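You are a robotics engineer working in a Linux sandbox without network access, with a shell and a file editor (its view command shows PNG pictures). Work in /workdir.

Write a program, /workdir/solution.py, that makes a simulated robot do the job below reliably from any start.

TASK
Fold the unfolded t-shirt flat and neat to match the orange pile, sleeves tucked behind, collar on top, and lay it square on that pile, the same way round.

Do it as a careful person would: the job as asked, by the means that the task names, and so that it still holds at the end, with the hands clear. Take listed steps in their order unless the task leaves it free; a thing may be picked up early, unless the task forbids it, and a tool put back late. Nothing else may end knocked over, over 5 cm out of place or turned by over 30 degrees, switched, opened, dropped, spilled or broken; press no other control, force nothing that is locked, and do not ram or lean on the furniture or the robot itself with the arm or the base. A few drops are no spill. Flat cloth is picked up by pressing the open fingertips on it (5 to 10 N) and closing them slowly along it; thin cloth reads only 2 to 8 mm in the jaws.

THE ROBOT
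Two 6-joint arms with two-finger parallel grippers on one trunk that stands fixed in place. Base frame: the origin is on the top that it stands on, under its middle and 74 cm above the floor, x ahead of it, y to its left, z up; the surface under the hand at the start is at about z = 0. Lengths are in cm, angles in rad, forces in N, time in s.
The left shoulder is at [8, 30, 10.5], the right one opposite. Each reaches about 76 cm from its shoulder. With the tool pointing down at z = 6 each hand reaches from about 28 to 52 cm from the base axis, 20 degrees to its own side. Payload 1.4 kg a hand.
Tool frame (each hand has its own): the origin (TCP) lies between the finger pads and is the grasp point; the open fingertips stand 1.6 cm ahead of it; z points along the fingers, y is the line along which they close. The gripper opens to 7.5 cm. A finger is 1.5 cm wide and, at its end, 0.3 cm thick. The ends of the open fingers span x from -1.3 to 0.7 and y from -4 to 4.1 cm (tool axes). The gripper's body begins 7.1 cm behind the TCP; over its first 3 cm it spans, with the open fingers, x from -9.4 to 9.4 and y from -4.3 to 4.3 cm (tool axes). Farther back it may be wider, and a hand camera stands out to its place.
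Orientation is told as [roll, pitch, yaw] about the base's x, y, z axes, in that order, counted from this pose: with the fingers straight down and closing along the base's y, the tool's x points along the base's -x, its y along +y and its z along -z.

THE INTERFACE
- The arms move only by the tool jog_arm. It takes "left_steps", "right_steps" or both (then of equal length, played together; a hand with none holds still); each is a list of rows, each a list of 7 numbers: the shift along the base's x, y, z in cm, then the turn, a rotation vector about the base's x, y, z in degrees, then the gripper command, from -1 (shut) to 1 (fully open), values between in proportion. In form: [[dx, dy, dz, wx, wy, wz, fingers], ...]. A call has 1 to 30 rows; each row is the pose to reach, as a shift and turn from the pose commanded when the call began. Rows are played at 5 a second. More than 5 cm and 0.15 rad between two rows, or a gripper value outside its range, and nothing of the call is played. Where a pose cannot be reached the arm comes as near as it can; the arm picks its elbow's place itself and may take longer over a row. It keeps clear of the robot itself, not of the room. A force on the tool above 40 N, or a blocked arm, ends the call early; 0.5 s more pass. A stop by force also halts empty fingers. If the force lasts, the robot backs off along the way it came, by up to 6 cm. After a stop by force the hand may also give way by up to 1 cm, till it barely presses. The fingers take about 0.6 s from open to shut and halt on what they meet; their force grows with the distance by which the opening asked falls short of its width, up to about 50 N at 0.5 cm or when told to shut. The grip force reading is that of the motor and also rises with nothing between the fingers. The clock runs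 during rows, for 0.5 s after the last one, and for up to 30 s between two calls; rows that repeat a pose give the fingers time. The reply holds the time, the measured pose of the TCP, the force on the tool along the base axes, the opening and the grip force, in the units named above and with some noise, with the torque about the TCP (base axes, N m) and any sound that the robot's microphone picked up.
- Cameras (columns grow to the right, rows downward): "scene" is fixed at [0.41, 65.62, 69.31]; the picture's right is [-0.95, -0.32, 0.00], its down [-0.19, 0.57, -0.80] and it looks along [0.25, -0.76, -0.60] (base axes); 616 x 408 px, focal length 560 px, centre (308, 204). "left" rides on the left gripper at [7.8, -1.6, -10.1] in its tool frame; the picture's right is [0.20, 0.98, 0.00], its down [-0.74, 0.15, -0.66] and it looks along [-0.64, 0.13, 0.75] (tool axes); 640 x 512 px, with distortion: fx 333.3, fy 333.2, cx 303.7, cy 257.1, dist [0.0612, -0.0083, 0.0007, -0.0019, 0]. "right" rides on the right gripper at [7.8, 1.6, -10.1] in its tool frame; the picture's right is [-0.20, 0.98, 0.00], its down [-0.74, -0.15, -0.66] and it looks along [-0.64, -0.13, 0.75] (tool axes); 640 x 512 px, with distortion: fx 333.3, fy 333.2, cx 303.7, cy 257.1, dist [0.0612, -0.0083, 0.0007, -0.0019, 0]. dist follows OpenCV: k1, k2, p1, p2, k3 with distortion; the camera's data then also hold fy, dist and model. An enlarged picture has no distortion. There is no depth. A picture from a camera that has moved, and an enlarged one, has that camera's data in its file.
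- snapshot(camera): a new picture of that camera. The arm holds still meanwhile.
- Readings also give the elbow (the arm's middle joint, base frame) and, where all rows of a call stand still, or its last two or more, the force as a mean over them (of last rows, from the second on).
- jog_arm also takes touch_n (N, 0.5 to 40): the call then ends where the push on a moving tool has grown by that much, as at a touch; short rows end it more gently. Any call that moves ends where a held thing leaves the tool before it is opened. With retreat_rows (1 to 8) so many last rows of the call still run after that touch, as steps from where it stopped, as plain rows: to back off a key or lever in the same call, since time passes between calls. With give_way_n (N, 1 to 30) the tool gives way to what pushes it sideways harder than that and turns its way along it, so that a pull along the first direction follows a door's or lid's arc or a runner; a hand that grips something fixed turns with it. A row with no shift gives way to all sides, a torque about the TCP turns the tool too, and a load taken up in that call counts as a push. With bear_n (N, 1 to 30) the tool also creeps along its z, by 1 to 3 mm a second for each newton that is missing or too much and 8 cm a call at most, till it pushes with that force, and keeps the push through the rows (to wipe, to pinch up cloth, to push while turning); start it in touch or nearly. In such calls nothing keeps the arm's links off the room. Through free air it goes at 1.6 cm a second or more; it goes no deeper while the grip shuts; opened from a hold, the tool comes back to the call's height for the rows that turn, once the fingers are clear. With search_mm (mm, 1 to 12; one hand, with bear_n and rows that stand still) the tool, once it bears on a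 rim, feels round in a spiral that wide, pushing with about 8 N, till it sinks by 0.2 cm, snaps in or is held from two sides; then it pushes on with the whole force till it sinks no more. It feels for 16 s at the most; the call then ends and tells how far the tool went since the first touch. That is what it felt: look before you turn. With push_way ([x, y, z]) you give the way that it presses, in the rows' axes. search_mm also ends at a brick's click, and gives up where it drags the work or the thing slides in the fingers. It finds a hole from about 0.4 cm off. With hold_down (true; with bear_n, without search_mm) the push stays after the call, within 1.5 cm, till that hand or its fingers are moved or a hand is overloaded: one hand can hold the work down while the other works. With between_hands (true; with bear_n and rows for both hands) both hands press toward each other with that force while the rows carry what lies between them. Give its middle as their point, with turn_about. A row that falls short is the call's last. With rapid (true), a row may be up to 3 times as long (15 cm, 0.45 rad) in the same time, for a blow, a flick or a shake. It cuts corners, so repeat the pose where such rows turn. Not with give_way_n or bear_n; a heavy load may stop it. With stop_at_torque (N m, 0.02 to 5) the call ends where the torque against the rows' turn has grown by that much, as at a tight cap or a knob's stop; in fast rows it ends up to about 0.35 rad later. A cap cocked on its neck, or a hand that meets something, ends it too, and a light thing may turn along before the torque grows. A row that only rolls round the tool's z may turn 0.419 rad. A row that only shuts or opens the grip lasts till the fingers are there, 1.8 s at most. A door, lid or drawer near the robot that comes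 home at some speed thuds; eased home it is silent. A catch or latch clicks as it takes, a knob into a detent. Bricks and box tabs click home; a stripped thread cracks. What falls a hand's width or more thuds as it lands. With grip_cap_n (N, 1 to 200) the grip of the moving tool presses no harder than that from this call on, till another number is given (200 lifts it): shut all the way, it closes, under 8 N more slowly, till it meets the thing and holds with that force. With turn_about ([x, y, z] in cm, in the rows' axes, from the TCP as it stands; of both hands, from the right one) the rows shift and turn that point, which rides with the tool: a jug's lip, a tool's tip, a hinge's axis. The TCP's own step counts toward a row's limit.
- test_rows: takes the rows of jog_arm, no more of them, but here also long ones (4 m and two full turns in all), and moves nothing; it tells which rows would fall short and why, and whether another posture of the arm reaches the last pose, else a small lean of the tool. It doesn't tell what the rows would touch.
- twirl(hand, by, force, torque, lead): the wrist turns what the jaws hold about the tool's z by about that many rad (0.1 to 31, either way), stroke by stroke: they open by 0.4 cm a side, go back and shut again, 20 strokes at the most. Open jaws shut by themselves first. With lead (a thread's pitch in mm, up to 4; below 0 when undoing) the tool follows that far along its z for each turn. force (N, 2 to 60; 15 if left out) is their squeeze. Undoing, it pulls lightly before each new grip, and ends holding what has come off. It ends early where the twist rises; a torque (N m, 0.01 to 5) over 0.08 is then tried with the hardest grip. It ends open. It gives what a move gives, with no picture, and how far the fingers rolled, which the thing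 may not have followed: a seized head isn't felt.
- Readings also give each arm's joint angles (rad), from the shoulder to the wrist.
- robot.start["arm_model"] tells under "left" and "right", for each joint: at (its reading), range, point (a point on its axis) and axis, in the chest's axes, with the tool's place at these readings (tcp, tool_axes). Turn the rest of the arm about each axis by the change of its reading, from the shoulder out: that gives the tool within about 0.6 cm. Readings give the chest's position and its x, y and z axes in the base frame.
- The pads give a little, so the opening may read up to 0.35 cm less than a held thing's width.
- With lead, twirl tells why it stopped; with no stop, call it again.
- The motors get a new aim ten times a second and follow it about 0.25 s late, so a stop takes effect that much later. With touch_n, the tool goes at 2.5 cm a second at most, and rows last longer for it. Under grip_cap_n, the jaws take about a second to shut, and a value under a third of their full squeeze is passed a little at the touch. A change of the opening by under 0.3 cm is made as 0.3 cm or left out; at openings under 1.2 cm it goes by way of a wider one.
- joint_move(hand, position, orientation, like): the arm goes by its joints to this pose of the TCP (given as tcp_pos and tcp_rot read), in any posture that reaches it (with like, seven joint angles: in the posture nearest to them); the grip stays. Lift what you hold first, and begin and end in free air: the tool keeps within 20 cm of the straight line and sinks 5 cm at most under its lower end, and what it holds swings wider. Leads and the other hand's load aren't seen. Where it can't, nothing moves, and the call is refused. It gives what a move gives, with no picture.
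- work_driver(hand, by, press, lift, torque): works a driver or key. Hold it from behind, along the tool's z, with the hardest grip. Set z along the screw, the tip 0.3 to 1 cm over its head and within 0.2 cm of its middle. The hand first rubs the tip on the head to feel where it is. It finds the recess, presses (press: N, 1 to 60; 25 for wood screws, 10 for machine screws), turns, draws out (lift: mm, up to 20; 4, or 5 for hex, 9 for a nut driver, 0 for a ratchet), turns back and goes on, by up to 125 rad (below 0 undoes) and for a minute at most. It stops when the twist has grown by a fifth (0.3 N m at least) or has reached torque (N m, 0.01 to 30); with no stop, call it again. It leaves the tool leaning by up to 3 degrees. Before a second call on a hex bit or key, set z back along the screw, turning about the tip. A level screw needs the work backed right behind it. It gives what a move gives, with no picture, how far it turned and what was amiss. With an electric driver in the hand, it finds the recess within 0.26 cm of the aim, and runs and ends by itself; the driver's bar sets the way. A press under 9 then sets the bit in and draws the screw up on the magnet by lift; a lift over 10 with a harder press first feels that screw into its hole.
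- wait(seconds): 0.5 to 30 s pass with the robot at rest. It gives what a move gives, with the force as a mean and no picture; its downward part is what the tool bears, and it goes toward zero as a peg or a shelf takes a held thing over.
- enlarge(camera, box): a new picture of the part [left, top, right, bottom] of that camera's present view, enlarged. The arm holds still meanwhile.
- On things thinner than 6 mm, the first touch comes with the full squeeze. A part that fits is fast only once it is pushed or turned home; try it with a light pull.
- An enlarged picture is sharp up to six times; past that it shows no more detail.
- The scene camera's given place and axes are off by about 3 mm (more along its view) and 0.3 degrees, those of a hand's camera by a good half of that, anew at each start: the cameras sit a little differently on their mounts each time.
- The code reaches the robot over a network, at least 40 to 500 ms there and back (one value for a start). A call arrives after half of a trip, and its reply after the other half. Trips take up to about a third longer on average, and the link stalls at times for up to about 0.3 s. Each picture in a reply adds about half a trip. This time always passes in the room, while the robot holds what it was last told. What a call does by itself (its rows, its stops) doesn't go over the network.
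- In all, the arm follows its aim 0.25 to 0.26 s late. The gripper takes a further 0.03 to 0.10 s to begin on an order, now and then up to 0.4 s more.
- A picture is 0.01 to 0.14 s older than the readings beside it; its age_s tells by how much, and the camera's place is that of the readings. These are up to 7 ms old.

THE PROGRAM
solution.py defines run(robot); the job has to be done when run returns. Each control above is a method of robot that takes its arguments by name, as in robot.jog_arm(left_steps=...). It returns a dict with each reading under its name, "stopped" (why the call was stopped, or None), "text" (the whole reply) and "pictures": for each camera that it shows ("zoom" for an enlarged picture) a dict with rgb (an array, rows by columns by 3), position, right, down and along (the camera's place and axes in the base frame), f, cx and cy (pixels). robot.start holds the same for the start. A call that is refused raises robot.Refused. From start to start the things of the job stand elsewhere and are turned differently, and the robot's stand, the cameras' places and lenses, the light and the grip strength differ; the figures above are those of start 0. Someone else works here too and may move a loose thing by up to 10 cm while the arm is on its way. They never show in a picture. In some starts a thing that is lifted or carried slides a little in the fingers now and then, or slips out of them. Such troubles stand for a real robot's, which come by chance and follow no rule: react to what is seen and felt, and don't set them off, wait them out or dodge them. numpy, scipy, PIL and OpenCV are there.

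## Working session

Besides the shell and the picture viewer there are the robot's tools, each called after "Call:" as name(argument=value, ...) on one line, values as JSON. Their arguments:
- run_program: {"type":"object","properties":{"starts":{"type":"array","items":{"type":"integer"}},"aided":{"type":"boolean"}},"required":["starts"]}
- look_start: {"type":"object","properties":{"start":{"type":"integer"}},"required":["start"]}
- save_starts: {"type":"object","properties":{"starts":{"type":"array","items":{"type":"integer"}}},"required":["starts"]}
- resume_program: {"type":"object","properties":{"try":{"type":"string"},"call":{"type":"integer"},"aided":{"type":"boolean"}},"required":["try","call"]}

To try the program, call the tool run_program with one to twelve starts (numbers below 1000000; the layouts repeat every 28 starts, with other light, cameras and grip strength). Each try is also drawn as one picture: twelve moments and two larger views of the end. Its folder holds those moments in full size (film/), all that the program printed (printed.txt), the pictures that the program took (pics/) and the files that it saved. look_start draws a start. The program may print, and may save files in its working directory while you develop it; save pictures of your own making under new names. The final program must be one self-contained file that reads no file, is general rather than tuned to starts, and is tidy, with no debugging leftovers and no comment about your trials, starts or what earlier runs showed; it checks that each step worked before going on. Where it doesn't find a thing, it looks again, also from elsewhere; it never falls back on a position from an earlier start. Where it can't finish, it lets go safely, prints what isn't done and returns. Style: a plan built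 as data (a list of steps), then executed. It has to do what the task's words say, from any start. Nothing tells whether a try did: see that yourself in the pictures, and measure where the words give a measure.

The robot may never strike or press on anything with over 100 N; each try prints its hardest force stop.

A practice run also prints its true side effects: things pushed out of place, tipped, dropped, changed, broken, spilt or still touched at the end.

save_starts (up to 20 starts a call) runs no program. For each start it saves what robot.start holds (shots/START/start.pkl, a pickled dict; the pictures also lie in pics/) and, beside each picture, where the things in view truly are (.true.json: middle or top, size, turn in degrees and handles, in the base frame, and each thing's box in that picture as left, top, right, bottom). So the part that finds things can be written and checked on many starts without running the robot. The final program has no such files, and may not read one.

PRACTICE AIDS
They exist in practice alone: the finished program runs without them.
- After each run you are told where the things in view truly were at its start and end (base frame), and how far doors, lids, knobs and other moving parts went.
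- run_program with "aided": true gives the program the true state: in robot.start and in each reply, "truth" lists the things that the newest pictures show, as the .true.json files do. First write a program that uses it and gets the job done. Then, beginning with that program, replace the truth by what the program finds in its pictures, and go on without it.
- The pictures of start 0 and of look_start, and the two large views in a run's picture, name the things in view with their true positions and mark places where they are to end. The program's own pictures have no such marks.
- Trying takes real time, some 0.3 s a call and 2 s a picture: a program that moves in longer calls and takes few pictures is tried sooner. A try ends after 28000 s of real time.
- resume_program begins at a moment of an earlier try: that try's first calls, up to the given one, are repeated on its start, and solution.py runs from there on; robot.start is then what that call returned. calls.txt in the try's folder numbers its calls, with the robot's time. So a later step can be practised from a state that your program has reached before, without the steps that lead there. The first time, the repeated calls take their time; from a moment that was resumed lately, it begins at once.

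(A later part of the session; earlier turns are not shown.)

Call:
run_program(starts=[87,90,92,93,95,96,98,99,100,102,103,108], aided=true)

```text
start 87: the program ran to its end; ended at 1255 s after 433 calls; force stops 0; side effects: none; picture: runs/056_start87/film.png
truly, at the start (base frame, cm): orange t-shirt middle [18.7, -3.0, 3.9], its own corners (two of the hem, then the upper outer ends) [[22.4, 1.0, 0.5], [19.7, -4.9, 0.6], [17.7, -11.6, 0.5], [17.1, 4.8, 0.5]], the middle of its top edge [17.3, -8.4, 4.5], 18% lying open; red napkin middle [43.3, -31.1, 2.0], its own corners [[35.5, -36.4, 2.3], [51.3, -37.0, 0.7], [51.2, -24.7, 0.5], [35.8, -24.8, 1.0]], 24% lying open; napkin tub middle [43.3, -24.5, 3.0], turned -90.0 degrees; green napkin middle [43.4, -17.8, 2.0], its own corners [[36.3, -26.6, 0.6], [50.9, -25.8, 0.6], [51.2, -12.2, 0.7], [35.4, -12.8, 0.5]], 27% lying open; laundry tub middle [19.2, -3.1, 3.5], turned -110.0 degrees
truly, at the end (base frame, cm): orange t-shirt middle [47.2, 27.9, 1.7], its own corners (two of the hem, then the upper outer ends) [[51.0, 33.1, 2.0], [54.3, 23.6, 1.3], [48.1, 27.8, 1.5], [47.0, 24.9, 2.0]], the middle of its top edge [53.1, 26.3, 4.5], 23% lying open; red napkin middle [43.3, -31.1, 2.0], its own corners [[35.5, -36.4, 2.3], [51.3, -37.0, 0.7], [51.2, -24.7, 0.5], [35.8, -24.8, 1.0]], 24% lying open; napkin tub middle [43.3, -24.5, 3.0], turned -90.0 degrees; green napkin middle [43.4, -17.8, 2.0], its own corners [[36.3, -26.6, 0.6], [50.9, -25.8, 0.6], [51.2, -12.2, 0.7], [35.4, -12.8, 0.5]], 27% lying open; laundry tub middle [19.2, -3.1, 3.5], turned -110.0 degrees
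526 s, check that it lies square on the pile: the shirt on the pile is wrong in its print
663 s, spread it by its ends: the shirt did not fall open
755 s, spread it by its ends: the shirt did not fall open
925 s, spread it by its ends: the shirt did not fall open
1251 s, check that it is neat: the folded shirt is wrong in its size
Not done: check that it is neat; lay it on the pile; check that it lies square on the pile

start 90: the program ran to its end; ended at 1334 s after 401 calls; force stops 0; side effects: none; picture: runs/056_start90/film.png
truly, at the start (base frame, cm): orange t-shirt middle [20.3, -3.6, 3.9], its own corners (two of the hem, then the upper outer ends) [[21.1, 1.9, 0.5], [22.2, -4.6, 0.6], [24.3, -11.2, 0.5], [14.6, 2.0, 0.5]], the middle of its top edge [22.2, -8.7, 4.5], 17% lying open; red napkin middle [43.3, -31.1, 2.0], its own corners [[35.5, -36.4, 2.3], [51.3, -37.0, 0.7], [51.2, -24.7, 0.5], [35.8, -24.8, 1.0]], 24% lying open; napkin tub middle [43.3, -24.5, 3.0], turned -90.0 degrees; green napkin middle [43.4, -17.8, 2.0], its own corners [[36.3, -26.6, 0.6], [50.9, -25.8, 0.6], [51.2, -12.2, 0.7], [35.4, -12.8, 0.5]], 27% lying open; laundry tub middle [20.8, -3.4, 3.5], turned -76.0 degrees
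truly, at the end (base frame, cm): orange t-shirt middle [20.4, 72.2, 5.6], its own corners (two of the hem, then the upper outer ends) [[28.6, 76.7, 5.1], [27.4, 73.0, 5.6], [24.1, 65.8, 5.9], [17.8, 71.2, 4.8]], the middle of its top edge [30.4, 74.1, 3.9], 26% lying open; red napkin middle [43.3, -31.1, 2.0], its own corners [[35.5, -36.4, 2.3], [51.3, -37.0, 0.7], [51.2, -24.7, 0.5], [35.8, -24.8, 1.0]], 24% lying open; napkin tub middle [43.3, -24.5, 3.0], turned -90.0 degrees; green napkin middle [43.4, -17.8, 2.0], its own corners [[36.3, -26.6, 0.6], [50.9, -25.8, 0.6], [51.2, -12.2, 0.7], [35.4, -12.8, 0.5]], 27% lying open; laundry tub middle [20.7, -4.2, 3.5], turned -77.0 degrees; folded orange t-shirt middle [17.2, 73.8, 3.1], turned -83.0 degrees
271 s, spread it by its ends: the shirt did not fall open
434 s, spread it by its ends: the shirt did not fall open
548 s, spread it by its ends: the shirt did not fall open
679 s, spread it by its ends: the shirt lies face up
954 s, lay it flat, face down: the shirt does not lie flat
1330 s, check that it lies square on the pile: the shirt on the pile is wrong in its size and place
Not done: check that it lies square on the pile

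start 92: the program ran to its end; ended at 1357 s after 442 calls; force stops 0; side effects: none; picture: runs/056_start92/film.png
truly, at the start (base frame, cm): orange t-shirt middle [19.2, -1.1, 3.9], its own corners (two of the hem, then the upper outer ends) [[20.5, 4.3, 0.5], [21.1, -2.2, 0.6], [22.6, -9.0, 0.5], [14.1, 5.0, 0.5]], the middle of its top edge [20.7, -6.4, 4.5], 17% lying open; red napkin middle [43.3, -31.1, 2.0], its own corners [[35.5, -36.4, 2.3], [51.3, -37.0, 0.7], [51.2, -24.7, 0.5], [35.8, -24.8, 1.0]], 24% lying open; napkin tub middle [43.3, -24.5, 3.0], turned -90.0 degrees; green napkin middle [43.4, -17.8, 2.0], its own corners [[36.3, -26.6, 0.6], [50.9, -25.8, 0.6], [51.2, -12.2, 0.7], [35.4, -12.8, 0.5]], 27% lying open; laundry tub middle [19.7, -0.9, 3.5], turned -81.0 degrees
truly, at the end (base frame, cm): orange t-shirt middle [53.8, 27.4, 1.7], its own corners (two of the hem, then the upper outer ends) [[59.4, 34.0, 1.7], [54.3, 20.4, 1.9], [54.3, 29.5, 0.5], [53.9, 23.0, 2.6]], the middle of its top edge [60.3, 22.6, 4.0], 24% lying open; red napkin middle [43.3, -31.1, 2.0], its own corners [[35.5, -36.4, 2.3], [51.3, -37.0, 0.7], [51.2, -24.7, 0.5], [35.8, -24.8, 1.0]], 24% lying open; napkin tub middle [43.3, -24.5, 3.0], turned -90.0 degrees; green napkin middle [43.4, -17.8, 2.0], its own corners [[36.3, -26.6, 0.6], [50.9, -25.8, 0.6], [51.2, -12.2, 0.7], [35.4, -12.8, 0.5]], 27% lying open; laundry tub middle [19.6, -1.0, 3.5], turned -81.0 degrees
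296 s, spread it by its ends: the shirt lies face up
627 s, check that it is neat: the folded shirt is wrong in its collar
727 s, spread it by its ends: the shirt did not fall open
824 s, spread it by its ends: the shirt lies face up
928 s, spread it by its ends: the shirt did not fall open
1038 s, spread it by its ends: the shirt did not fall open
1353 s, check that it is neat: the folded shirt is wrong in its size and collar
Not done: check that it is neat; lay it on the pile; check that it lies square on the pile

start 93: the program ran to its end; ended at 1202 s after 387 calls; force stops 0; side effects: none; picture: runs/056_start93/film.png
truly, at the start (base frame, cm): orange t-shirt middle [20.4, -12.6, 3.9], its own corners (two of the hem, then the upper outer ends) [[22.9, -7.7, 0.5], [21.9, -14.1, 0.6], [21.8, -21.1, 0.5], [16.8, -5.5, 0.5]], the middle of its top edge [20.6, -18.1, 4.5], 17% lying open; green napkin middle [43.4, -27.8, 2.0], its own corners [[36.3, -36.6, 0.6], [50.9, -35.8, 0.6], [51.2, -22.2, 0.7], [35.4, -22.8, 0.5]], 27% lying open; napkin tub middle [43.3, -34.5, 3.0], turned -90.0 degrees; red napkin middle [43.3, -41.1, 2.0], its own corners [[35.5, -46.4, 2.3], [51.3, -47.0, 0.7], [51.2, -34.7, 0.5], [35.8, -34.8, 1.0]], 24% lying open; laundry tub middle [20.9, -12.5, 3.5], turned -95.0 degrees
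truly, at the end (base frame, cm): orange t-shirt middle [50.5, 19.9, 1.1], its own corners (two of the hem, then the upper outer ends) [[52.5, -3.3, 0.3], [39.7, 18.8, 1.7], [56.3, 44.3, 1.8], [36.7, 6.6, 0.1]], the middle of its top edge [44.6, 30.8, 0.2], 43% lying open; napkin tub middle [43.3, -34.5, 3.0], turned -90.0 degrees; red napkin middle [43.3, -41.1, 2.0], its own corners [[35.5, -46.4, 2.3], [51.3, -47.0, 0.7], [51.2, -34.7, 0.5], [35.8, -34.8, 1.0]], 24% lying open; green napkin middle [43.4, -27.8, 2.0], its own corners [[36.3, -36.6, 0.6], [50.9, -35.8, 0.6], [51.2, -22.2, 0.7], [35.4, -22.8, 0.5]], 27% lying open; laundry tub middle [20.9, -12.5, 3.5], turned -95.0 degrees
271 s, spread it by its ends: the shirt did not fall open
406 s, spread it by its ends: the shirt lies face up
506 s, spread it by its ends: the shirt did not fall open
850 s, check that it lies square on the pile: the shirt on the pile is wrong in its size and place
988 s, spread it by its ends: the shirt lies face up
1094 s, spread it by its ends: the shirt did not fall open
1198 s, spread it by its ends: the shirt did not fall open
Not done: spread it by its ends; lay it flat, face down; fold the left side in; fold the left sleeve in; fold the right side in; fold the right sleeve in; check that the sides are straight; fold it in half; find the pile; check that it is neat; lay it on the pile; check that it lies square on the pile

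start 95: the program ran to its end; ended at 1150 s after 368 calls; force stops 0; side effects: none; picture: runs/056_start95/film.png
truly, at the start (base frame, cm): orange t-shirt middle [18.5, -4.9, 3.9], its own corners (two of the hem, then the upper outer ends) [[20.1, 0.4, 0.5], [20.2, -6.2, 0.6], [21.3, -13.0, 0.5], [13.8, 1.6, 0.5]], the middle of its top edge [19.6, -10.2, 4.5], 17% lying open; red napkin middle [43.3, -31.1, 2.0], its own corners [[35.5, -36.4, 2.3], [51.3, -37.0, 0.7], [51.2, -24.7, 0.5], [35.8, -24.8, 1.0]], 24% lying open; napkin tub middle [43.3, -24.5, 3.0], turned -90.0 degrees; green napkin middle [43.4, -17.8, 2.0], its own corners [[36.3, -26.6, 0.6], [50.9, -25.8, 0.6], [51.2, -12.2, 0.7], [35.4, -12.8, 0.5]], 27% lying open; laundry tub middle [19.0, -4.7, 3.5], turned -85.0 degrees
truly, at the end (base frame, cm): orange t-shirt middle [44.5, 22.7, 0.7], its own corners (two of the hem, then the upper outer ends) [[34.9, 29.3, 1.4], [58.3, 43.1, 3.0], [27.0, 35.3, 0.2], [46.9, -0.5, 2.0]], the middle of its top edge [33.9, 10.6, 0.2], 60% lying open; red napkin middle [43.3, -31.1, 2.0], its own corners [[35.5, -36.4, 2.3], [51.3, -37.0, 0.7], [51.2, -24.7, 0.5], [35.8, -24.8, 1.0]], 24% lying open; napkin tub middle [43.3, -24.5, 3.0], turned -90.0 degrees; green napkin middle [43.4, -17.8, 2.0], its own corners [[36.3, -26.6, 0.6], [50.9, -25.8, 0.6], [51.2, -12.2, 0.7], [35.4, -12.8, 0.5]], 27% lying open; laundry tub middle [19.0, -4.7, 3.5], turned -85.0 degrees
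288 s, spread it by its ends: the shirt lies face up
432 s, spread it by its ends: the shirt did not fall open
550 s, spread it by its ends: the shirt did not fall open
918 s, check that it is neat: the folded shirt is wrong in its size and shape and collar
1001 s, spread it by its ends: the shirt did not fall open
1147 s, spread it by its ends: the shirt lies face up
Not done: spread it by its ends; lay it flat, face down; fold the left side in; fold the left sleeve in; fold the right side in; fold the right sleeve in; check that the sides are straight; fold it in half; find the pile; check that it is neat; lay it on the pile; check that it lies square on the pile

start 96: the program ran to its end; ended at 1194 s after 377 calls; force stops 0; side effects: none; picture: runs/056_start96/film.png
truly, at the start (base frame, cm): orange t-shirt middle [19.9, -4.1, 3.9], its own corners (two of the hem, then the upper outer ends) [[23.1, 0.4, 0.5], [21.2, -5.8, 0.6], [20.2, -12.7, 0.5], [17.4, 3.4, 0.5]], the middle of its top edge [19.3, -9.6, 4.5], 17% lying open; red napkin middle [43.3, -31.1, 2.0], its own corners [[35.5, -36.4, 2.3], [51.3, -37.0, 0.7], [51.2, -24.7, 0.5], [35.8, -24.8, 1.0]], 24% lying open; napkin tub middle [43.3, -24.5, 3.0], turned -90.0 degrees; green napkin middle [43.4, -17.8, 2.0], its own corners [[36.3, -26.6, 0.6], [50.9, -25.8, 0.6], [51.2, -12.2, 0.7], [35.4, -12.8, 0.5]], 27% lying open; laundry tub middle [20.5, -4.1, 3.5], turned -103.0 degrees
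truly, at the end (base frame, cm): orange t-shirt middle [44.8, 23.0, 0.8], its own corners (two of the hem, then the upper outer ends) [[37.5, 29.4, 0.9], [58.5, 43.0, 2.0], [27.3, 37.1, 0.4], [50.8, -1.2, 0.6]], the middle of its top edge [34.9, 12.5, 0.2], 62% lying open; red napkin middle [43.3, -31.1, 2.0], its own corners [[35.5, -36.4, 2.3], [51.3, -37.0, 0.7], [51.2, -24.7, 0.5], [35.8, -24.8, 1.0]], 24% lying open; napkin tub middle [43.3, -24.5, 3.0], turned -90.0 degrees; green napkin middle [43.4, -17.8, 2.0], its own corners [[36.3, -26.6, 0.6], [50.9, -25.8, 0.6], [51.2, -12.2, 0.7], [35.4, -12.8, 0.5]], 27% lying open; laundry tub middle [20.5, -4.1, 3.5], turned -103.0 degrees
298 s, spread it by its ends: the shirt lies face up
654 s, check that it lies square on the pile: the shirt on the pile is wrong in its place
727 s, draw it out: a move fell short
880 s, spread it by its ends: the shirt did not fall open
1070 s, spread it by its ends: the shirt did not fall open
1190 s, spread it by its ends: the shirt did not fall open
Not done: spread it by its ends; lay it flat, face down; fold the left side in; fold the left sleeve in; fold the right side in; fold the right sleeve in; check that the sides are straight; fold it in half; find the pile; check that it is neat; lay it on the pile; check that it lies square on the pile

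start 98: the program ran to its end; ended at 1220 s after 387 calls; force stops 0; side effects: none; picture: runs/056_start98/film.png
truly, at the start (base frame, cm): orange t-shirt middle [19.9, -7.7, 3.9], its own corners (two of the hem, then the upper outer ends) [[20.8, -2.3, 0.5], [21.8, -8.7, 0.6], [23.8, -15.4, 0.5], [14.4, -1.9, 0.5]], the middle of its top edge [21.7, -12.9, 4.5], 17% lying open; red napkin middle [43.3, -31.1, 2.0], its own corners [[35.5, -36.4, 2.3], [51.3, -37.0, 0.7], [51.2, -24.7, 0.5], [35.8, -24.8, 1.0]], 24% lying open; napkin tub middle [43.3, -24.5, 3.0], turned -90.0 degrees; green napkin middle [43.4, -17.8, 2.0], its own corners [[36.3, -26.6, 0.6], [50.9, -25.8, 0.6], [51.2, -12.2, 0.7], [35.4, -12.8, 0.5]], 27% lying open; laundry tub middle [20.4, -7.5, 3.5], turned -78.0 degrees
truly, at the end (base frame, cm): orange t-shirt middle [18.5, 71.9, 5.5], its own corners (two of the hem, then the upper outer ends) [[23.8, 72.7, 4.8], [24.9, 69.6, 5.2], [21.1, 70.6, 5.3], [14.4, 80.6, 6.0]], the middle of its top edge [29.9, 75.1, 3.2], 27% lying open; red napkin middle [43.3, -31.1, 2.0], its own corners [[35.5, -36.4, 2.3], [51.3, -37.0, 0.7], [51.2, -24.7, 0.5], [35.8, -24.8, 1.0]], 24% lying open; napkin tub middle [43.3, -24.5, 3.0], turned -90.0 degrees; folded orange t-shirt middle [18.0, 70.7, 3.1], turned -89.0 degrees; green napkin middle [43.4, -17.8, 2.0], its own corners [[36.3, -26.6, 0.6], [50.9, -25.8, 0.6], [51.2, -12.2, 0.7], [35.4, -12.8, 0.5]], 27% lying open; laundry tub middle [20.4, -7.5, 3.5], turned -78.0 degrees; blue tea towel middle [43.7, 87.7, 2.0], its own corners [[51.2, 78.5, 1.2], [47.4, 98.1, 0.5], [35.8, 97.5, 2.2], [35.4, 78.4, 4.4]], 25% lying open; towel tub middle [43.3, 87.5,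 3.0], turned -90.0 degrees
521 s, check that it lies square on the pile: the shirt on the pile is wrong in its place
657 s, spread it by its ends: the shirt did not fall open
756 s, spread it by its ends: the shirt did not fall open
866 s, spread it by its ends: the shirt lies face up
1215 s, check that it lies square on the pile: the shirt on the pile is wrong in its place
Not done: check that it lies square on the pile

start 99: the program ran to its end; ended at 1159 s after 446 calls; force stops 0; side effects: none; picture: runs/056_start99/film.png
truly, at the start (base frame, cm): orange t-shirt middle [21.8, -26.8, 3.9], its own corners (two of the hem, then the upper outer ends) [[23.5, -21.6, 0.5], [23.6, -28.1, 0.6], [24.6, -35.0, 0.5], [17.2, -20.4, 0.5]], the middle of its top edge [22.9, -32.2, 4.5], 17% lying open; green napkin middle [43.4, -37.8, 2.0], its own corners [[36.3, -46.6, 0.6], [50.9, -45.8, 0.6], [51.2, -32.2, 0.7], [35.4, -32.8, 0.5]], 27% lying open; napkin tub middle [43.3, -44.5, 3.0], turned -90.0 degrees; laundry tub middle [22.3, -26.7, 3.5], turned -86.0 degrees; red napkin middle [43.3, -51.1, 2.0], its own corners [[35.5, -56.4, 2.3], [51.3, -57.0, 0.7], [51.2, -44.7, 0.5], [35.8, -44.8, 1.0]], 24% lying open; folded orange t-shirt middle [19.1, 51.5, 3.1], turned -89.0 degrees; folded orange t-shirt middle [20.1, 51.9, 1.0], turned -92.0 degrees; towel tub middle [43.3, 67.5, 3.0], turned -90.0 degrees; blue tea towel middle [43.7, 67.7, 2.0], its own corners [[51.2, 58.5, 1.2], [47.4, 78.1, 0.5], [35.8, 77.5, 2.2], [35.4, 58.4, 4.4]], 25% lying open
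truly, at the end (base frame, cm): orange t-shirt middle [19.7, 40.5, 4.6], its own corners (two of the hem, then the upper outer ends) [[22.3, 42.3, 2.9], [16.3, 45.5, 4.3], [18.5, 38.1, 0.4], [20.1, 38.5, 3.1]], the middle of its top edge [22.8, 42.4, 3.5], 14% lying open; green napkin middle [43.4, -37.8, 2.0], its own corners [[36.3, -46.6, 0.6], [50.9, -45.8, 0.6], [51.2, -32.2, 0.7], [35.4, -32.8, 0.5]], 27% lying open; laundry tub middle [22.3, -26.7, 3.5], turned -86.0 degrees; napkin tub middle [43.3, -44.5, 3.0], turned -90.0 degrees; red napkin middle [43.3, -51.1, 2.0], its own corners [[35.5, -56.4, 2.3], [51.3, -57.0, 0.7], [51.2, -44.7, 0.5], [35.8, -44.8, 1.0]], 24% lying open
452 s, check that it lies square on the pile: the shirt on the pile is wrong in its place
468 s, take it back: a move fell short
545 s, draw it out: the pinch caught nothing
623 s, take the shirt out of the tub: the cloth that was looked for is not in sight
708 s, take the shirt out of the tub: the cloth that was looked for is not in sight
776 s, take the shirt out of the tub: the cloth that was looked for is not in sight
853 s, take the shirt out of the tub: the cloth that was looked for is not in sight
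924 s, take the shirt out of the tub: the cloth that was looked for is not in sight
996 s, take the shirt out of the tub: the cloth that was looked for is not in sight
1056 s, take the shirt out of the tub: the cloth that was looked for is not in sight
1155 s, take the shirt out of the tub: the cloth that was looked for is not in sight
Not done: take the shirt out of the tub; draw it out; spread it by its ends; lay it flat, face down; fold the left side in; fold the left sleeve in; fold the right side in; fold the right sleeve in; check that the sides are straight; fold it in half; find the pile; check that it is neat; lay it on the pile; check that it lies square on the pile

start 100: the program ran to its end; ended at 1215 s after 371 calls; force stops 0; side effects: none; picture: runs/056_start100/film.png
truly, at the start (base frame, cm): orange t-shirt middle [22.8, -19.7, 3.9], its own corners (two of the hem, then the upper outer ends) [[24.3, -14.4, 0.5], [24.5, -20.9, 0.6], [25.7, -27.8, 0.5], [18.0, -13.3, 0.5]], the middle of its top edge [23.9, -25.0, 4.5], 17% lying open; green napkin middle [43.4, -37.8, 2.0], its own corners [[36.3, -46.6, 0.6], [50.9, -45.8, 0.6], [51.2, -32.2, 0.7], [35.4, -32.8, 0.5]], 27% lying open; napkin tub middle [43.3, -44.5, 3.0], turned -90.0 degrees; folded orange t-shirt middle [26.0, 42.2, 3.1], turned -93.0 degrees; folded orange t-shirt middle [27.0, 42.2, 1.0], turned -96.0 degrees; laundry tub middle [23.3, -19.5, 3.5], turned -84.0 degrees; red napkin middle [43.3, -51.1, 2.0], its own corners [[35.5, -56.4, 2.3], [51.3, -57.0, 0.7], [51.2, -44.7, 0.5], [35.8, -44.8, 1.0]], 24% lying open; towel tub middle [43.3, 67.5, 3.0], turned -90.0 degrees
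truly, at the end (base frame, cm): orange t-shirt middle [34.8, 10.8, 0.8], its own corners (two of the hem, then the upper outer ends) [[50.6, 16.9, 0.7], [48.9, -10.6, 0.9], [16.0, -5.2, 1.2], [30.8, 32.3, 2.5]], the middle of its top edge [21.0, 19.9, 0.2], 77% lying open; green napkin middle [43.4, -37.8, 2.0], its own corners [[36.3, -46.6, 0.6], [50.9, -45.8, 0.6], [51.2, -32.2, 0.7], [35.4, -32.8, 0.5]], 27% lying open; napkin tub middle [43.3, -44.5, 3.0], turned -90.0 degrees; laundry tub middle [23.3, -19.5, 3.5], turned -84.0 degrees; red napkin middle [43.3, -51.1, 2.0], its own corners [[35.5, -56.4, 2.3], [51.3, -57.0, 0.7], [51.2, -44.7, 0.5], [35.8, -44.8, 1.0]], 24% lying open; folded orange t-shirt middle [26.0, 42.2, 3.1], turned -93.0 degrees; folded orange t-shirt middle [27.0, 42.2, 1.0], turned -96.0 degrees
262 s, spread it by its ends: the shirt did not fall open
362 s, spread it by its ends: the shirt lies face up
556 s, spread it by its ends: the shirt did not fall open
686 s, spread it by its ends: the shirt lies face up
797 s, spread it by its ends: the shirt lies face up
948 s, spread it by its ends: the shirt did not fall open
1048 s, spread it by its ends: the shirt did not fall open
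1211 s, lay it flat, face down: the shirt does not lie open and face down
Not done: lay it flat, face down; fold the left side in; fold the left sleeve in; fold the right side in; fold the right sleeve in; check that the sides are straight; fold it in half; find the pile; check that it is neat; lay it on the pile; check that it lies square on the pile

start 102: the program ran to its end; ended at 1616 s after 474 calls; force stops 0; side effects: none; picture: runs/056_start102/film.png
truly, at the start (base frame, cm): orange t-shirt middle [21.9, -25.2, 3.9], its own corners (two of the hem, then the upper outer ends) [[23.2, -19.9, 0.5], [23.7, -26.4, 0.6], [25.1, -33.2, 0.5], [16.9, -19.1, 0.5]], the middle of its top edge [23.3, -30.5, 4.5], 17% lying open; green napkin middle [43.4, -37.8, 2.0], its own corners [[36.3, -46.6, 0.6], [50.9, -45.8, 0.6], [51.2, -32.2, 0.7], [35.4, -32.8, 0.5]], 27% lying open; napkin tub middle [43.3, -44.5, 3.0], turned -90.0 degrees; folded orange t-shirt middle [27.1, 41.3, 3.1], turned -90.0 degrees; folded orange t-shirt middle [28.1, 41.6, 1.0], turned -93.0 degrees; laundry tub middle [22.4, -25.1, 3.5], turned -82.0 degrees; red napkin middle [43.3, -51.1, 2.0], its own corners [[35.5, -56.4, 2.3], [51.3, -57.0, 0.7], [51.2, -44.7, 0.5], [35.8, -44.8, 1.0]], 24% lying open; towel tub middle [43.3, 67.5, 3.0], turned -90.0 degrees; blue tea towel middle [43.7, 67.7, 2.0], its own corners [[51.2, 58.5, 1.2], [47.4, 78.1, 0.5], [35.8, 77.5, 2.2], [35.4, 58.4, 4.4]], 25% lying open
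truly, at the end (base frame, cm): orange t-shirt middle [27.3, 40.4, 5.4], its own corners (two of the hem, then the upper outer ends) [[32.4, 43.5, 5.0], [32.7, 40.2, 4.8], [32.8, 40.6, 4.9], [28.4, 34.7, 5.8]], the middle of its top edge [38.5, 41.0, 2.6], 27% lying open; green napkin middle [43.4, -37.8, 2.0], its own corners [[36.3, -46.6, 0.6], [50.9, -45.8, 0.6], [51.2, -32.2, 0.7], [35.4, -32.8, 0.5]], 27% lying open; laundry tub middle [22.4, -25.1, 3.5], turned -82.0 degrees; napkin tub middle [43.3, -44.5, 3.0], turned -90.0 degrees; red napkin middle [43.3, -51.1, 2.0], its own corners [[35.5, -56.4, 2.3], [51.3, -57.0, 0.7], [51.2, -44.7, 0.5], [35.8, -44.8, 1.0]], 24% lying open; folded orange t-shirt middle [24.8, 43.6, 3.1], turned -90.0 degrees; folded orange t-shirt middle [27.8, 41.9, 1.0], turned -93.0 degrees; towel tub middle [43.3, 67.5, 3.0], turned -90.0 degrees; blue tea towel middle [43.7, 67.7, 2.0], its own corners [[51.2, 58.5, 1.2], [47.4, 78.1, 0.5], [35.8, 77.5, 2.2], [35.4, 58.4, 4.4]], 25% lying open
282 s, spread it by its ends: the shirt did not fall open
390 s, spread it by its ends: the shirt did not fall open
828 s, check that it lies square on the pile: the shirt on the pile is wrong in its place
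991 s, spread it by its ends: the shirt did not fall open
1132 s, spread it by its ends: the shirt lies face up
1610 s, check that it lies square on the pile: the shirt on the pile is wrong in its size and place
Not done: check that it lies square on the pile

start 103: the program ran to its end; ended at 872 s after 276 calls; force stops 0; side effects: none; picture: runs/056_start103/film.png
truly, at the start (base frame, cm): orange t-shirt middle [21.2, -3.1, 3.9], its own corners (two of the hem, then the upper outer ends) [[24.0, 1.7, 0.5], [22.6, -4.8, 0.6], [22.1, -11.7, 0.5], [18.1, 4.2, 0.5]], the middle of its top edge [21.1, -8.6, 4.5], 17% lying open; red napkin middle [43.3, -31.1, 2.0], its own corners [[35.5, -36.4, 2.3], [51.3, -37.0, 0.7], [51.2, -24.7, 0.5], [35.8, -24.8, 1.0]], 24% lying open; napkin tub middle [43.3, -24.5, 3.0], turned -90.0 degrees; green napkin middle [43.4, -17.8, 2.0], its own corners [[36.3, -26.6, 0.6], [50.9, -25.8, 0.6], [51.2, -12.2, 0.7], [35.4, -12.8, 0.5]], 27% lying open; laundry tub middle [21.7, -3.1, 3.5], turned -98.0 degrees
truly, at the end (base frame, cm): orange t-shirt middle [18.1, 72.8, 5.7], its own corners (two of the hem, then the upper outer ends) [[24.0, 75.9, 5.9], [27.2, 71.3, 5.2], [18.5, 65.4, 5.7], [15.8, 77.3, 5.1]], the middle of its top edge [28.7, 73.6, 4.4], 24% lying open; red napkin middle [43.3, -31.1, 2.0], its own corners [[35.5, -36.4, 2.3], [51.3, -37.0, 0.7], [51.2, -24.7, 0.5], [35.8, -24.8, 1.0]], 24% lying open; napkin tub middle [43.3, -24.5, 3.0], turned -90.0 degrees; green napkin middle [43.4, -17.8, 2.0], its own corners [[36.3, -26.6, 0.6], [50.9, -25.8, 0.6], [51.2, -12.2, 0.7], [35.4, -12.8, 0.5]], 27% lying open; laundry tub middle [21.7, -3.1, 3.5], turned -98.0 degrees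; folded orange t-shirt middle [18.2, 73.0, 3.1], turned -88.0 degrees; folded orange t-shirt middle [19.3, 73.3, 1.0], turned -91.0 degrees
260 s, spread it by its ends: the shirt did not fall open
418 s, spread it by its ends: the shirt did not fall open
518 s, spread it by its ends: the shirt did not fall open
The shirt, 19.9 by 16.7 cm, lies on the pile of 21.0 by 17.4 cm and overhangs it by 1.9 cm at most.

start 108: the program ran to its end; ended at 1216 s after 367 calls; force stops 0; side effects: none; picture: runs/056_start108/film.png
truly, at the start (base frame, cm): orange t-shirt middle [21.0, -25.3, 3.9], its own corners (two of the hem, then the upper outer ends) [[22.6, -20.0, 0.5], [22.8, -26.6, 0.6], [23.9, -33.5, 0.5], [16.2, -19.0, 0.5]], the middle of its top edge [22.2, -30.7, 4.5], 17% lying open; green napkin middle [43.4, -37.8, 2.0], its own corners [[36.3, -46.6, 0.6], [50.9, -45.8, 0.6], [51.2, -32.2, 0.7], [35.4, -32.8, 0.5]], 27% lying open; napkin tub middle [43.3, -44.5, 3.0], turned -90.0 degrees; laundry tub middle [21.5, -25.2, 3.5], turned -84.0 degrees; red napkin middle [43.3, -51.1, 2.0], its own corners [[35.5, -56.4, 2.3], [51.3, -57.0, 0.7], [51.2, -44.7, 0.5], [35.8, -44.8, 1.0]], 24% lying open; folded orange t-shirt middle [19.0, 53.4, 3.1], turned -91.0 degrees; folded orange t-shirt middle [20.0, 53.6, 1.0], turned -93.0 degrees; towel tub middle [43.3, 67.5, 3.0], turned -90.0 degrees; blue tea towel middle [43.7, 67.7, 2.0], its own corners [[51.2, 58.5, 1.2], [47.4, 78.1, 0.5], [35.8, 77.5, 2.2], [35.4, 58.4, 4.4]], 25% lying open
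truly, at the end (base frame, cm): orange t-shirt middle [50.4, 19.1, 0.9], its own corners (two of the hem, then the upper outer ends) [[56.1, -6.5, 2.2], [38.7, 17.7, 1.1], [57.8, 42.9, 3.1], [38.4, 7.1, 0.1]], the middle of its top edge [43.2, 31.2, 0.2], 53% lying open; green napkin middle [43.4, -37.8, 2.0], its own corners [[36.3, -46.6, 0.6], [50.9, -45.8, 0.6], [51.2, -32.2, 0.7], [35.4, -32.8, 0.5]], 27% lying open; laundry tub middle [21.5, -25.2, 3.5], turned -84.0 degrees; napkin tub middle [43.3, -44.5, 3.0], turned -90.0 degrees; red napkin middle [43.3, -51.1, 2.0], its own corners [[35.5, -56.4, 2.3], [51.3, -57.0, 0.7], [51.2, -44.7, 0.5], [35.8, -44.8, 1.0]], 24% lying open; folded orange t-shirt middle [19.0, 53.4, 3.1], turned -91.0 degrees; folded orange t-shirt middle [20.0, 53.6, 1.0], turned -93.0 degrees
261 s, spread it by its ends: the shirt did not fall open
408 s, spread it by its ends: the shirt did not fall open
578 s, spread it by its ends: the shirt did not fall open
689 s, spread it by its ends: the shirt did not fall open
813 s, spread it by its ends: the shirt did not fall open
914 s, spread it by its ends: the shirt did not fall open
1000 s, spread it by its ends: the shirt did not fall open
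1096 s, spread it by its ends: the shirt did not fall open
1212 s, spread it by its ends: the shirt did not fall open
Not done: spread it by its ends; lay it flat, face down; fold the left side in; fold the left sleeve in; fold the right side in; fold the right sleeve in; check that the sides are straight; fold it in half; find the pile; check that it is neat; lay it on the pile; check that it lies square on the pile
```

```bash
cd /workdir; python /tmp/a6.py 056; cat dev/kp.py; cat /tmp/a7.py
```

```text
00: Ss29 sh45 => [4] no n0.77 sh0.74 sl0.66 848
    SH50 => [7] OPEN/up n0.99 sh0.81 sl0.67 943
    sh43 hN42 NH46 => [12] no n0.91 sh0.47 sl0.32 890
    h.45 => [15] OPEN/up n0.98 sh0.86 sl0.46 872
    SH48 => [18] OPEN/up n0.99 sh0.81 sl0.78 882
    sh44 h.47 => [22] no n0.83 sh0.56 sl0.37 746
    sh50 => [25] no n0.78 sh0.84 sl0.77 1058
    sh48 => [28] OPEN n0.97 sh0.94 sl0.52 861
    FLAT
02: .s27 sh48 => [4] no n0.96 sh0.54 sl0.51 1029
    SH50 => [7] no/up n0.56 sh0.68 sl0.70 929
    NH42 HS51 => [11] OPEN n0.99 sh0.92 sl0.71 977
    FLAT ..33 .H46 => [22] no n0.99 sh0.08 sl0.50 478
    .S44 .H46 => [26] OPEN/up n0.99 sh0.89 sl0.53 888
    sh49 => [29] OPEN n0.98 sh0.77 sl0.62 939
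    FLAT FLAT FLAT
03: .s24 sS47 => [4] no n0.79 sh0.34 sl0.13 1064
    h.44 sh47 => [8] no n0.96 sh0.26 sl0.37 727
    SH48 => [11] no n0.89 sh0.24 sl0.62 740
    sh47 => [14] OPEN n0.97 sh0.94 sl0.67 894
    FLAT
08: .s31 sS46 => [4] no n0.89 sh0.44 sl0.08 1039
    h.44 .h48 => [8] no n0.82 sh0.77 sl0.26 739
    H.33 .S34 Ss45 => [13] no n0.87 sh0.51 sl0.12 1002
    HN47 => [16] no n0.85 sh0.77 sl0.21 825
    SH49 => [19] no n0.98 sh0.46 sl0.74 827
    sh47 => [22] no n0.86 sh0.81 sl0.60 732
    SH50 => [25] no n0.96 sh0.60 sl0.80 753
    sh48 => [28] no n0.97 sh0.41 sl0.66 790
    SH48 => [31] no n0.99 sh0.96 sl0.74 779
87: .s25 sh45 => [4] OPEN n0.98 sh0.95 sl0.61 859
    FLAT FLAT .S33 Ss48 => [16] no n0.96 sh0.35 sl0.01 1046
    H.49 => [19] no n0.99 sh0.44 sl0.53 832
    .h42 .N43 Nh45 => [24] no n0.94 sh0.25 sl0.51 722
    .s40 sh46 => [28] OPEN n0.94 sh0.89 sl0.73 1012
    FLAT
90: .s31 sS46 => [4] no n0.85 sh0.36 sl0.09 996
    .N44 Nh46 => [8] no n0.83 sh0.06 sl0.51 839
    H.47 => [11] no n0.83 sh0.47 sl0.20 822
    SH48 => [14] OPEN/up n0.98 sh0.95 sl0.64 891
    sh48 => [17] OPEN n0.90 sh0.75 sl0.75 851
    FLAT FLAT FLAT HS49 => [23] OPEN n0.96 sh0.72 sl0.57 1011
    FLAT
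92: .s26 sS44 SH50 => [5] OPEN/up n0.98 sh0.94 sl0.69 1045
    sh49 => [8] OPEN n0.98 sh0.78 sl0.56 956
    FLAT .H48 => [17] no/up n0.94 sh0.43 sl0.14 788
    SH51 => [20] OPEN/up n0.99 sh0.59 sl0.59 801
    sh47 => [23] no n0.55 sh0.76 sl0.67 799
    SH49 => [26] no n0.95 sh0.72 sl0.84 713
    sh46 => [29] OPEN n0.96 sh0.94 sl0.64 956
    FLAT
93: .s24 sh44 hs46 => [5] no n0.79 sh0.25 sl0.78 749
    .h44 hs50 => [9] OPEN/up n0.99 sh0.83 sl0.68 1075
    sS49 => [12] no/up n0.77 sh0.33 sl0.09 1144
    HS49 => [15] OPEN n0.93 sh0.88 sl0.73 866
    FLAT .S31 .H48 => [26] OPEN/up n0.98 sh0.92 sl0.68 954
    sh50 => [29] no n0.96 sh0.42 sl0.61 804
    SH49 => [32] no n0.98 sh0.88 sl0.79 634
95: .s28 sS43 SH49 => [5] OPEN/up n0.99 sh0.90 sl0.70 1021
    .S42 SH47 => [9] no n0.77 sh0.00 sl0.75 643
    sh48 => [12] no n0.81 sh0.71 sl0.54 890
    sh49 => [15] OPEN n0.94 sh0.82 sl0.66 902
    FLAT FLAT .H46 => [25] no/up n0.84 sh0.70 sl0.52 750
    .h44 hs48 => [29] OPEN/up n0.96 sh0.89 sl0.58 920
96: .s26 sS41 SH47 => [5] OPEN/up n0.98 sh0.97 sl0.69 886
    sh50 => [8] OPEN n0.96 sh0.89 sl0.72 875
    FLAT .S29 ..18 SH37 HS48 => [22] no n0.88 sh0.09 sl0.67 596
    .H39 .N43 .H45 => [27] no n0.92 sh0.72 sl0.39 728
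    hs47 => [30] no/up n0.97 sh0.45 sl0.75 915
98: .s29 sh48 => [4] OPEN n0.98 sh0.91 sl0.78 1108
    FLAT .S35 Ss48 => [15] no n0.95 sh0.37 sl0.00 1065
    ..45 => [18] no n0.93 sh0.10 sl0.47 852
    SH49 => [21] OPEN/up n0.98 sh0.90 sl0.54 906
    sh45 => [24] OPEN n0.97 sh0.62 sl0.65 1026
    FLAT
99: .s29 sh50 => [4] OPEN n0.99 sh0.93 sl0.79 1115
    FLAT ..15
# kp.py cols width RUN:start:first-last ...  (bigger sheets, rotated upright, contrast raised)
import sys;sys.path.insert(0,'/workdir/dev')
from kv import *
I=[];N=[]
for a in sys.argv[3:]:
    r,s,k=a.split(':');ks=[]
    for part in k.split(','):
        lo,_,hi=part.partition('-');ks+=range(int(lo),int(hi or lo)+1)
    for i in ks:
        f=f'/workdir/runs/{r}_start{s}/view{i:02d}.pkl'
        try: d=load(f)
        except FileNotFoundError: continue
        c=GRID[d['mask']];m=(c.min(0)+c.max(0))/2;h=max((c.max(0)-c.min(0)).max()/2+2.5,17);x=np.clip(m[0],h-7.8,73.8-h)
        g=d['rgb'].astype(np.float32);g=g*200/np.percentile(g[d['mask']][:,0],90);d['rgb']=np.uint8((g+.8*(g-blur(g,1.2))).clip(0,255))
        I.append(draw(d,True,(x-h,x+h,m[1]-h,m[1]+h)));N.append(d['name'][4:]+' '+d['tag'])
W=int(sys.argv[2]);sheet([cv2.resize(i,(W,W),interpolation=cv2.INTER_CUBIC) for i in I],int(sys.argv[1]),W,labels=N)
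import sys;sys.path.insert(0,'/workdir/dev')
from kv import *
I=[];N=[]
for a in sys.argv[3:]:
    r,s,k=a.split(':')
    for i in map(int,k.split(',')):
        d=load(f'/workdir/runs/{r}_start{s}/view{i:02d}.pkl')
        c=GRID[d['mask']];m=(c.min(0)+c.max(0))/2
        g=d['rgb'].astype(np.float32);g=g*200/np.percentile(g[d['mask']][:,0],90);d['rgb']=np.uint8((g+.8*(g-blur(g,1.2))).clip(0,255))
        x=np.clip(m[0],15,50);I.append(draw(d,True,(x-23,x+23,m[1]-29,m[1]+29)));N.append(d['name'][4:]+' '+d['tag'])
sheet(I,int(sys.argv[1]),int(sys.argv[2]),labels=N)
```

```bash
cd /workdir && grep -E "   stack|WOULD|   hem|^TROUBLE (check|take|draw|lay)" runs/056*/log.txt | sed 's/.log.txt//' | cut -c15-150 | grep -v "not in sight"
```

```text
100:TROUBLE lay_flat Trouble('the shirt does not lie open and face down') line []
102:   hem 36.599999999999966
102:   stack [26.5 41.4] 0 [21.  17.6] fill 0.98 print 33 [-2.4 -0. ] rel [0.1 0.3]
102:   stack [45.   2.4] -28 [20.5 19.1] fill 0.91 print 34 [-0.6 -0.7] rel [ 17.9 -39. ]
102:   stack [26.7 41. ] 3 [22.8 19.1] fill 0.95 print 31 [0.4 0.3] rel [ 0.2 -0.2]
102:TROUBLE check_stack Trouble('the shirt on the pile is wrong in its place') line ['require', 'require']
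102:   stack [26.  41.8] 1 [21.5 17.4] fill 0.97 print 33 [-2.7  0.1] rel [-0.5  0.7]
102:   hem 36.19999999999996
102:   stack [25.9 41.6] 0 [21.4 17.6] fill 0.96 print 33 [-2.6  0.2] rel [-0.   0.1]
102:   stack [45.3  0.3] -42 [22.2 18.9] fill 0.92 print 34 [-0.6  0. ] rel [ 18.9 -41.2]
102:   stack [25.9 41.8] 0 [24.6 20.8] fill 0.91 print 31 [ 0.8 -1. ] rel [0.  0.5]
102:TROUBLE check_stack Trouble('the shirt on the pile is wrong in its size and place') line ['require', 'require']
103:   hem 37.799999999999955
103:   stack [17.3 73. ] -1 [21.  17.4] fill 0.96 print 34 [-2.2 -0.1] rel [-0.6  0.4]
103:   stack [48.6 27.8] -18 [19.9 16.7] fill 0.9 print 25 [-2.   0.1] rel [ 31. -45.]
103:   stack [18.  72.8] 1 [21.9 17. ] fill 0.97 print 31 [-1.7  1. ] rel [0.7 0.1]
87:   hem 37.39999999999996
87:   stack [22.  62.3] 3 [21.  17.2] fill 0.96 print 30 [-2.2 -0.2] rel [0.2 0.1]
87:   stack [49.3 27.5] -8 [21.6 18.1] fill 0.89 print 28 [-0.1  0.9] rel [ 24.9 -36.2]
87:   stack [22.6 62.6] 3 [22.6 18. ] fill 0.97 print 35 [-1.   2.4] rel [0.6 0.6]
87:TROUBLE check_stack Trouble('the shirt on the pile is wrong in its print') line ['require', 'require']
87:   stack [21.6 62.6] 2 [21.4 17.6] fill 0.96 print 31 [-2.1 -0.4] rel [-0.4  0.7]
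87:   WOULD REJECT the folded sides are not straight
87:   hem 34.99999999999997
87:   stack [21.6 62.7] 2 [21.3 17.7] fill 0.96 print 31 [-2.  -0.4] rel [-0.   0.4]
87:   stack [47.6 28.3] -13 [19.2 17.3] fill 0.91 print 26 [-1.3  0.7] rel [ 24.2 -35.4]
87:TROUBLE check_pack Trouble('the folded shirt is wrong in its size') line ['require', 'require']
90:TROUBLE lay_flat Trouble('the shirt does not lie flat') line ['require', 'require']
90:   hem 37.19999999999996
90:   stack [17.9 72.3] 3 [21.  17.3] fill 0.96 print 30 [-2.  -0.1] rel [-0.3  0.6]
90:   stack [51.2 25.1] -13 [19.9 18.7] fill 0.96 print 30 [-1.2  0.4] rel [ 29.7 -49.2]
90:   stack [18.1 72.1] 8 [24.3 19.3] fill 0.92 print 28 [0.2 1.7] rel [0.2 0.1]
90:TROUBLE check_stack Trouble('the shirt on the pile is wrong in its size and place') line ['require', 'require']
92:   hem 37.39999999999996
92:   stack [16.9 74.1] 0 [21.  17.4] fill 0.96 print 37 [-2.3 -0.1] rel [-0.4  0.3]
92:   stack [53.2 27.1] -7 [20.3 17.3] fill 0.91 print 24 [-0.2  0.4] rel [ 35.2 -47.4]
92:TROUBLE check_pack Trouble('the folded shirt is wrong in its collar') line ['require', 'require']
92:   hem 36.39999999999996
92:   stack [17.4 74.3] 0 [21.2 17. ] fill 0.96 print 37 [-2.6 -0.4] rel [0.5 0.5]
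92:   stack [54.1 28.1] -8 [19.5 18.7] fill 0.89 print 22 [-1.  -0.2] rel [ 35.8 -46.6]
92:TROUBLE check_pack Trouble('the folded shirt is wrong in its size and collar') line ['require', 'require']
93:   hem 37.59999999999996
93:   stack [18.5 53.7] -14 [20.9 17.6] fill 0.98 print 30 [-1.9  0.2] rel [-0.3  0.1]
93:   stack [50.5 20.9] -27 [21. 19.] fill 0.95 print 28 [-1.8 -0.9] rel [ 38.3 -24.9]
93:   stack [19.2 53.8] -8 [23.9 18.9] fill 0.94 print 25 [-0.8 -0. ] rel [0.7 0.5]
93:TROUBLE check_stack Trouble('the shirt on the pile is wrong in its size and place') line ['require', 'require']
93:   stack [18.4 54. ] -13 [22.3 17.7] fill 0.96 print 29 [-2.7  0.4] rel [-0.1  0.6]
95:   hem 36.99999999999996
95:   stack [19.3 73.3] 0 [21. 17.] fill 0.96 print 54 [-3.2 -0.2] rel [ 0.1 -0.1]
95:   stack [55.5 22.3] -2 [20.  19.8] fill 0.85 print 22 [ 0.3 -0.9] rel [ 35.2 -51.4]
95:TROUBLE check_pack Trouble('the folded shirt is wrong in its size and shape and collar') line ['require', 'require']
96:   hem 36.19999999999996
96:   stack [17.4 69. ] -1 [20.9 17.4] fill 0.96 print 39 [-2.5 -0.1] rel [-0.2  0.4]
96:   stack [49.8 27.2] -21 [21.4 16.9] fill 0.93 print 33 [-1.5  0.7] rel [ 32.  -41.8]
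96:   stack [18.5 69.1] -3 [23.3 17. ] fill 0.94 print 32 [-1.2  1.2] rel [1.1 0.5]
96:TROUBLE check_stack Trouble('the shirt on the pile is wrong in its place') line ['require', 'require']
96:   stack [17.6 69.2] -2 [21.5 17.3] fill 0.96 print 40 [-2.7 -0.4] rel [0.1 0.6]
96:TROUBLE draw_out Trouble('a move fell short') line ['trail', 'carry']
98:   hem 36.79999999999996
98:   stack [17.5 70.7] -2 [20.9 17.3] fill 0.96 print 34 [-2.2 -0.1] rel [-0.3  0.5]
98:   stack [53.8 23.7] -5 [20.  18.4] fill 0.91 print 35 [-1.1 -1. ] rel [ 37.  -46.2]
98:   stack [18.5 70.6] -1 [22.7 17.4] fill 0.96 print 34 [-0.2  0.1] rel [1.1 0.2]
98:TROUBLE check_stack Trouble('the shirt on the pile is wrong in its place') line ['require', 'require']
98:   stack [17.4 70.7] -1 [21.  17.6] fill 0.96 print 34 [-2.2  0. ] rel [-0.   0.3]
98:   hem 36.499999999999964
98:   stack [17.7 70.8] -2 [21.3 17.1] fill 0.96 print 34 [-2.4 -0.3] rel [0.3 0.4]
98:   stack [55.  23.7] -3 [21.4 18.7] fill 0.91 print 33 [-0.3  0.7] rel [ 38.3 -46. ]
98:   stack [18.6 71.4] -1 [23.6 19.1] fill 0.93 print 32 [-0.2  2. ] rel [0.9 0.9]
98:TROUBLE check_stack Trouble('the shirt on the pile is wrong in its place') line ['require', 'require']
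99:   hem 36.79999999999996
99:   stack [18.8 51.5] 2 [21.  17.5] fill 0.97 print 33 [-2.5  0.2] rel [ 0.3 -0.3]
99:   stack [47.6 14. ] -37 [21.1 16.8] fill 0.94 print 31 [-1.6  0.7] rel [ 27.  -38.6]
99:   stack [19.7 51.8] 4 [22.5 18.2] fill 0.94 print 33 [-1.5  1.3] rel [1.  0.5]
99:TROUBLE check_stack Trouble('the shirt on the pile is wrong in its place') line ['require', 'require']
99:TROUBLE take_back Trouble('a move fell short') line ['trail', 'carry']
99:TROUBLE draw_out Trouble('the pinch caught nothing') line ['pinch']
```

```bash
cd /workdir && for s in 87 90 92 93 95 96 98 99 102 103; do echo -n "$s: "; grep -E "KEEP [0-9]+ check_(pack|stack)" runs/056_start$s/log.txt | awk '{printf "%s:%s ", $2,$3}'; echo; done; python dev/kp.py 5 380 056:87:11,12 056:90:29,30 056:93:21,22 056:96:14,15 056:98:10,11,30,31 056:99:10,11 056:102:17,18,37,38 056:103:20,21
```

```text
87: 11:check_pack 12:check_stack 34:check_pack 
90: 29:check_pack 30:check_stack 
92: 14:check_pack 35:check_pack 
93: 21:check_pack 22:check_stack 
95: 22:check_pack 
96: 14:check_pack 15:check_stack 
98: 10:check_pack 11:check_stack 30:check_pack 31:check_stack 
99: 10:check_pack 11:check_stack 
102: 17:check_pack 18:check_stack 37:check_pack 38:check_stack 
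103: 20:check_pack 21:check_stack 
```

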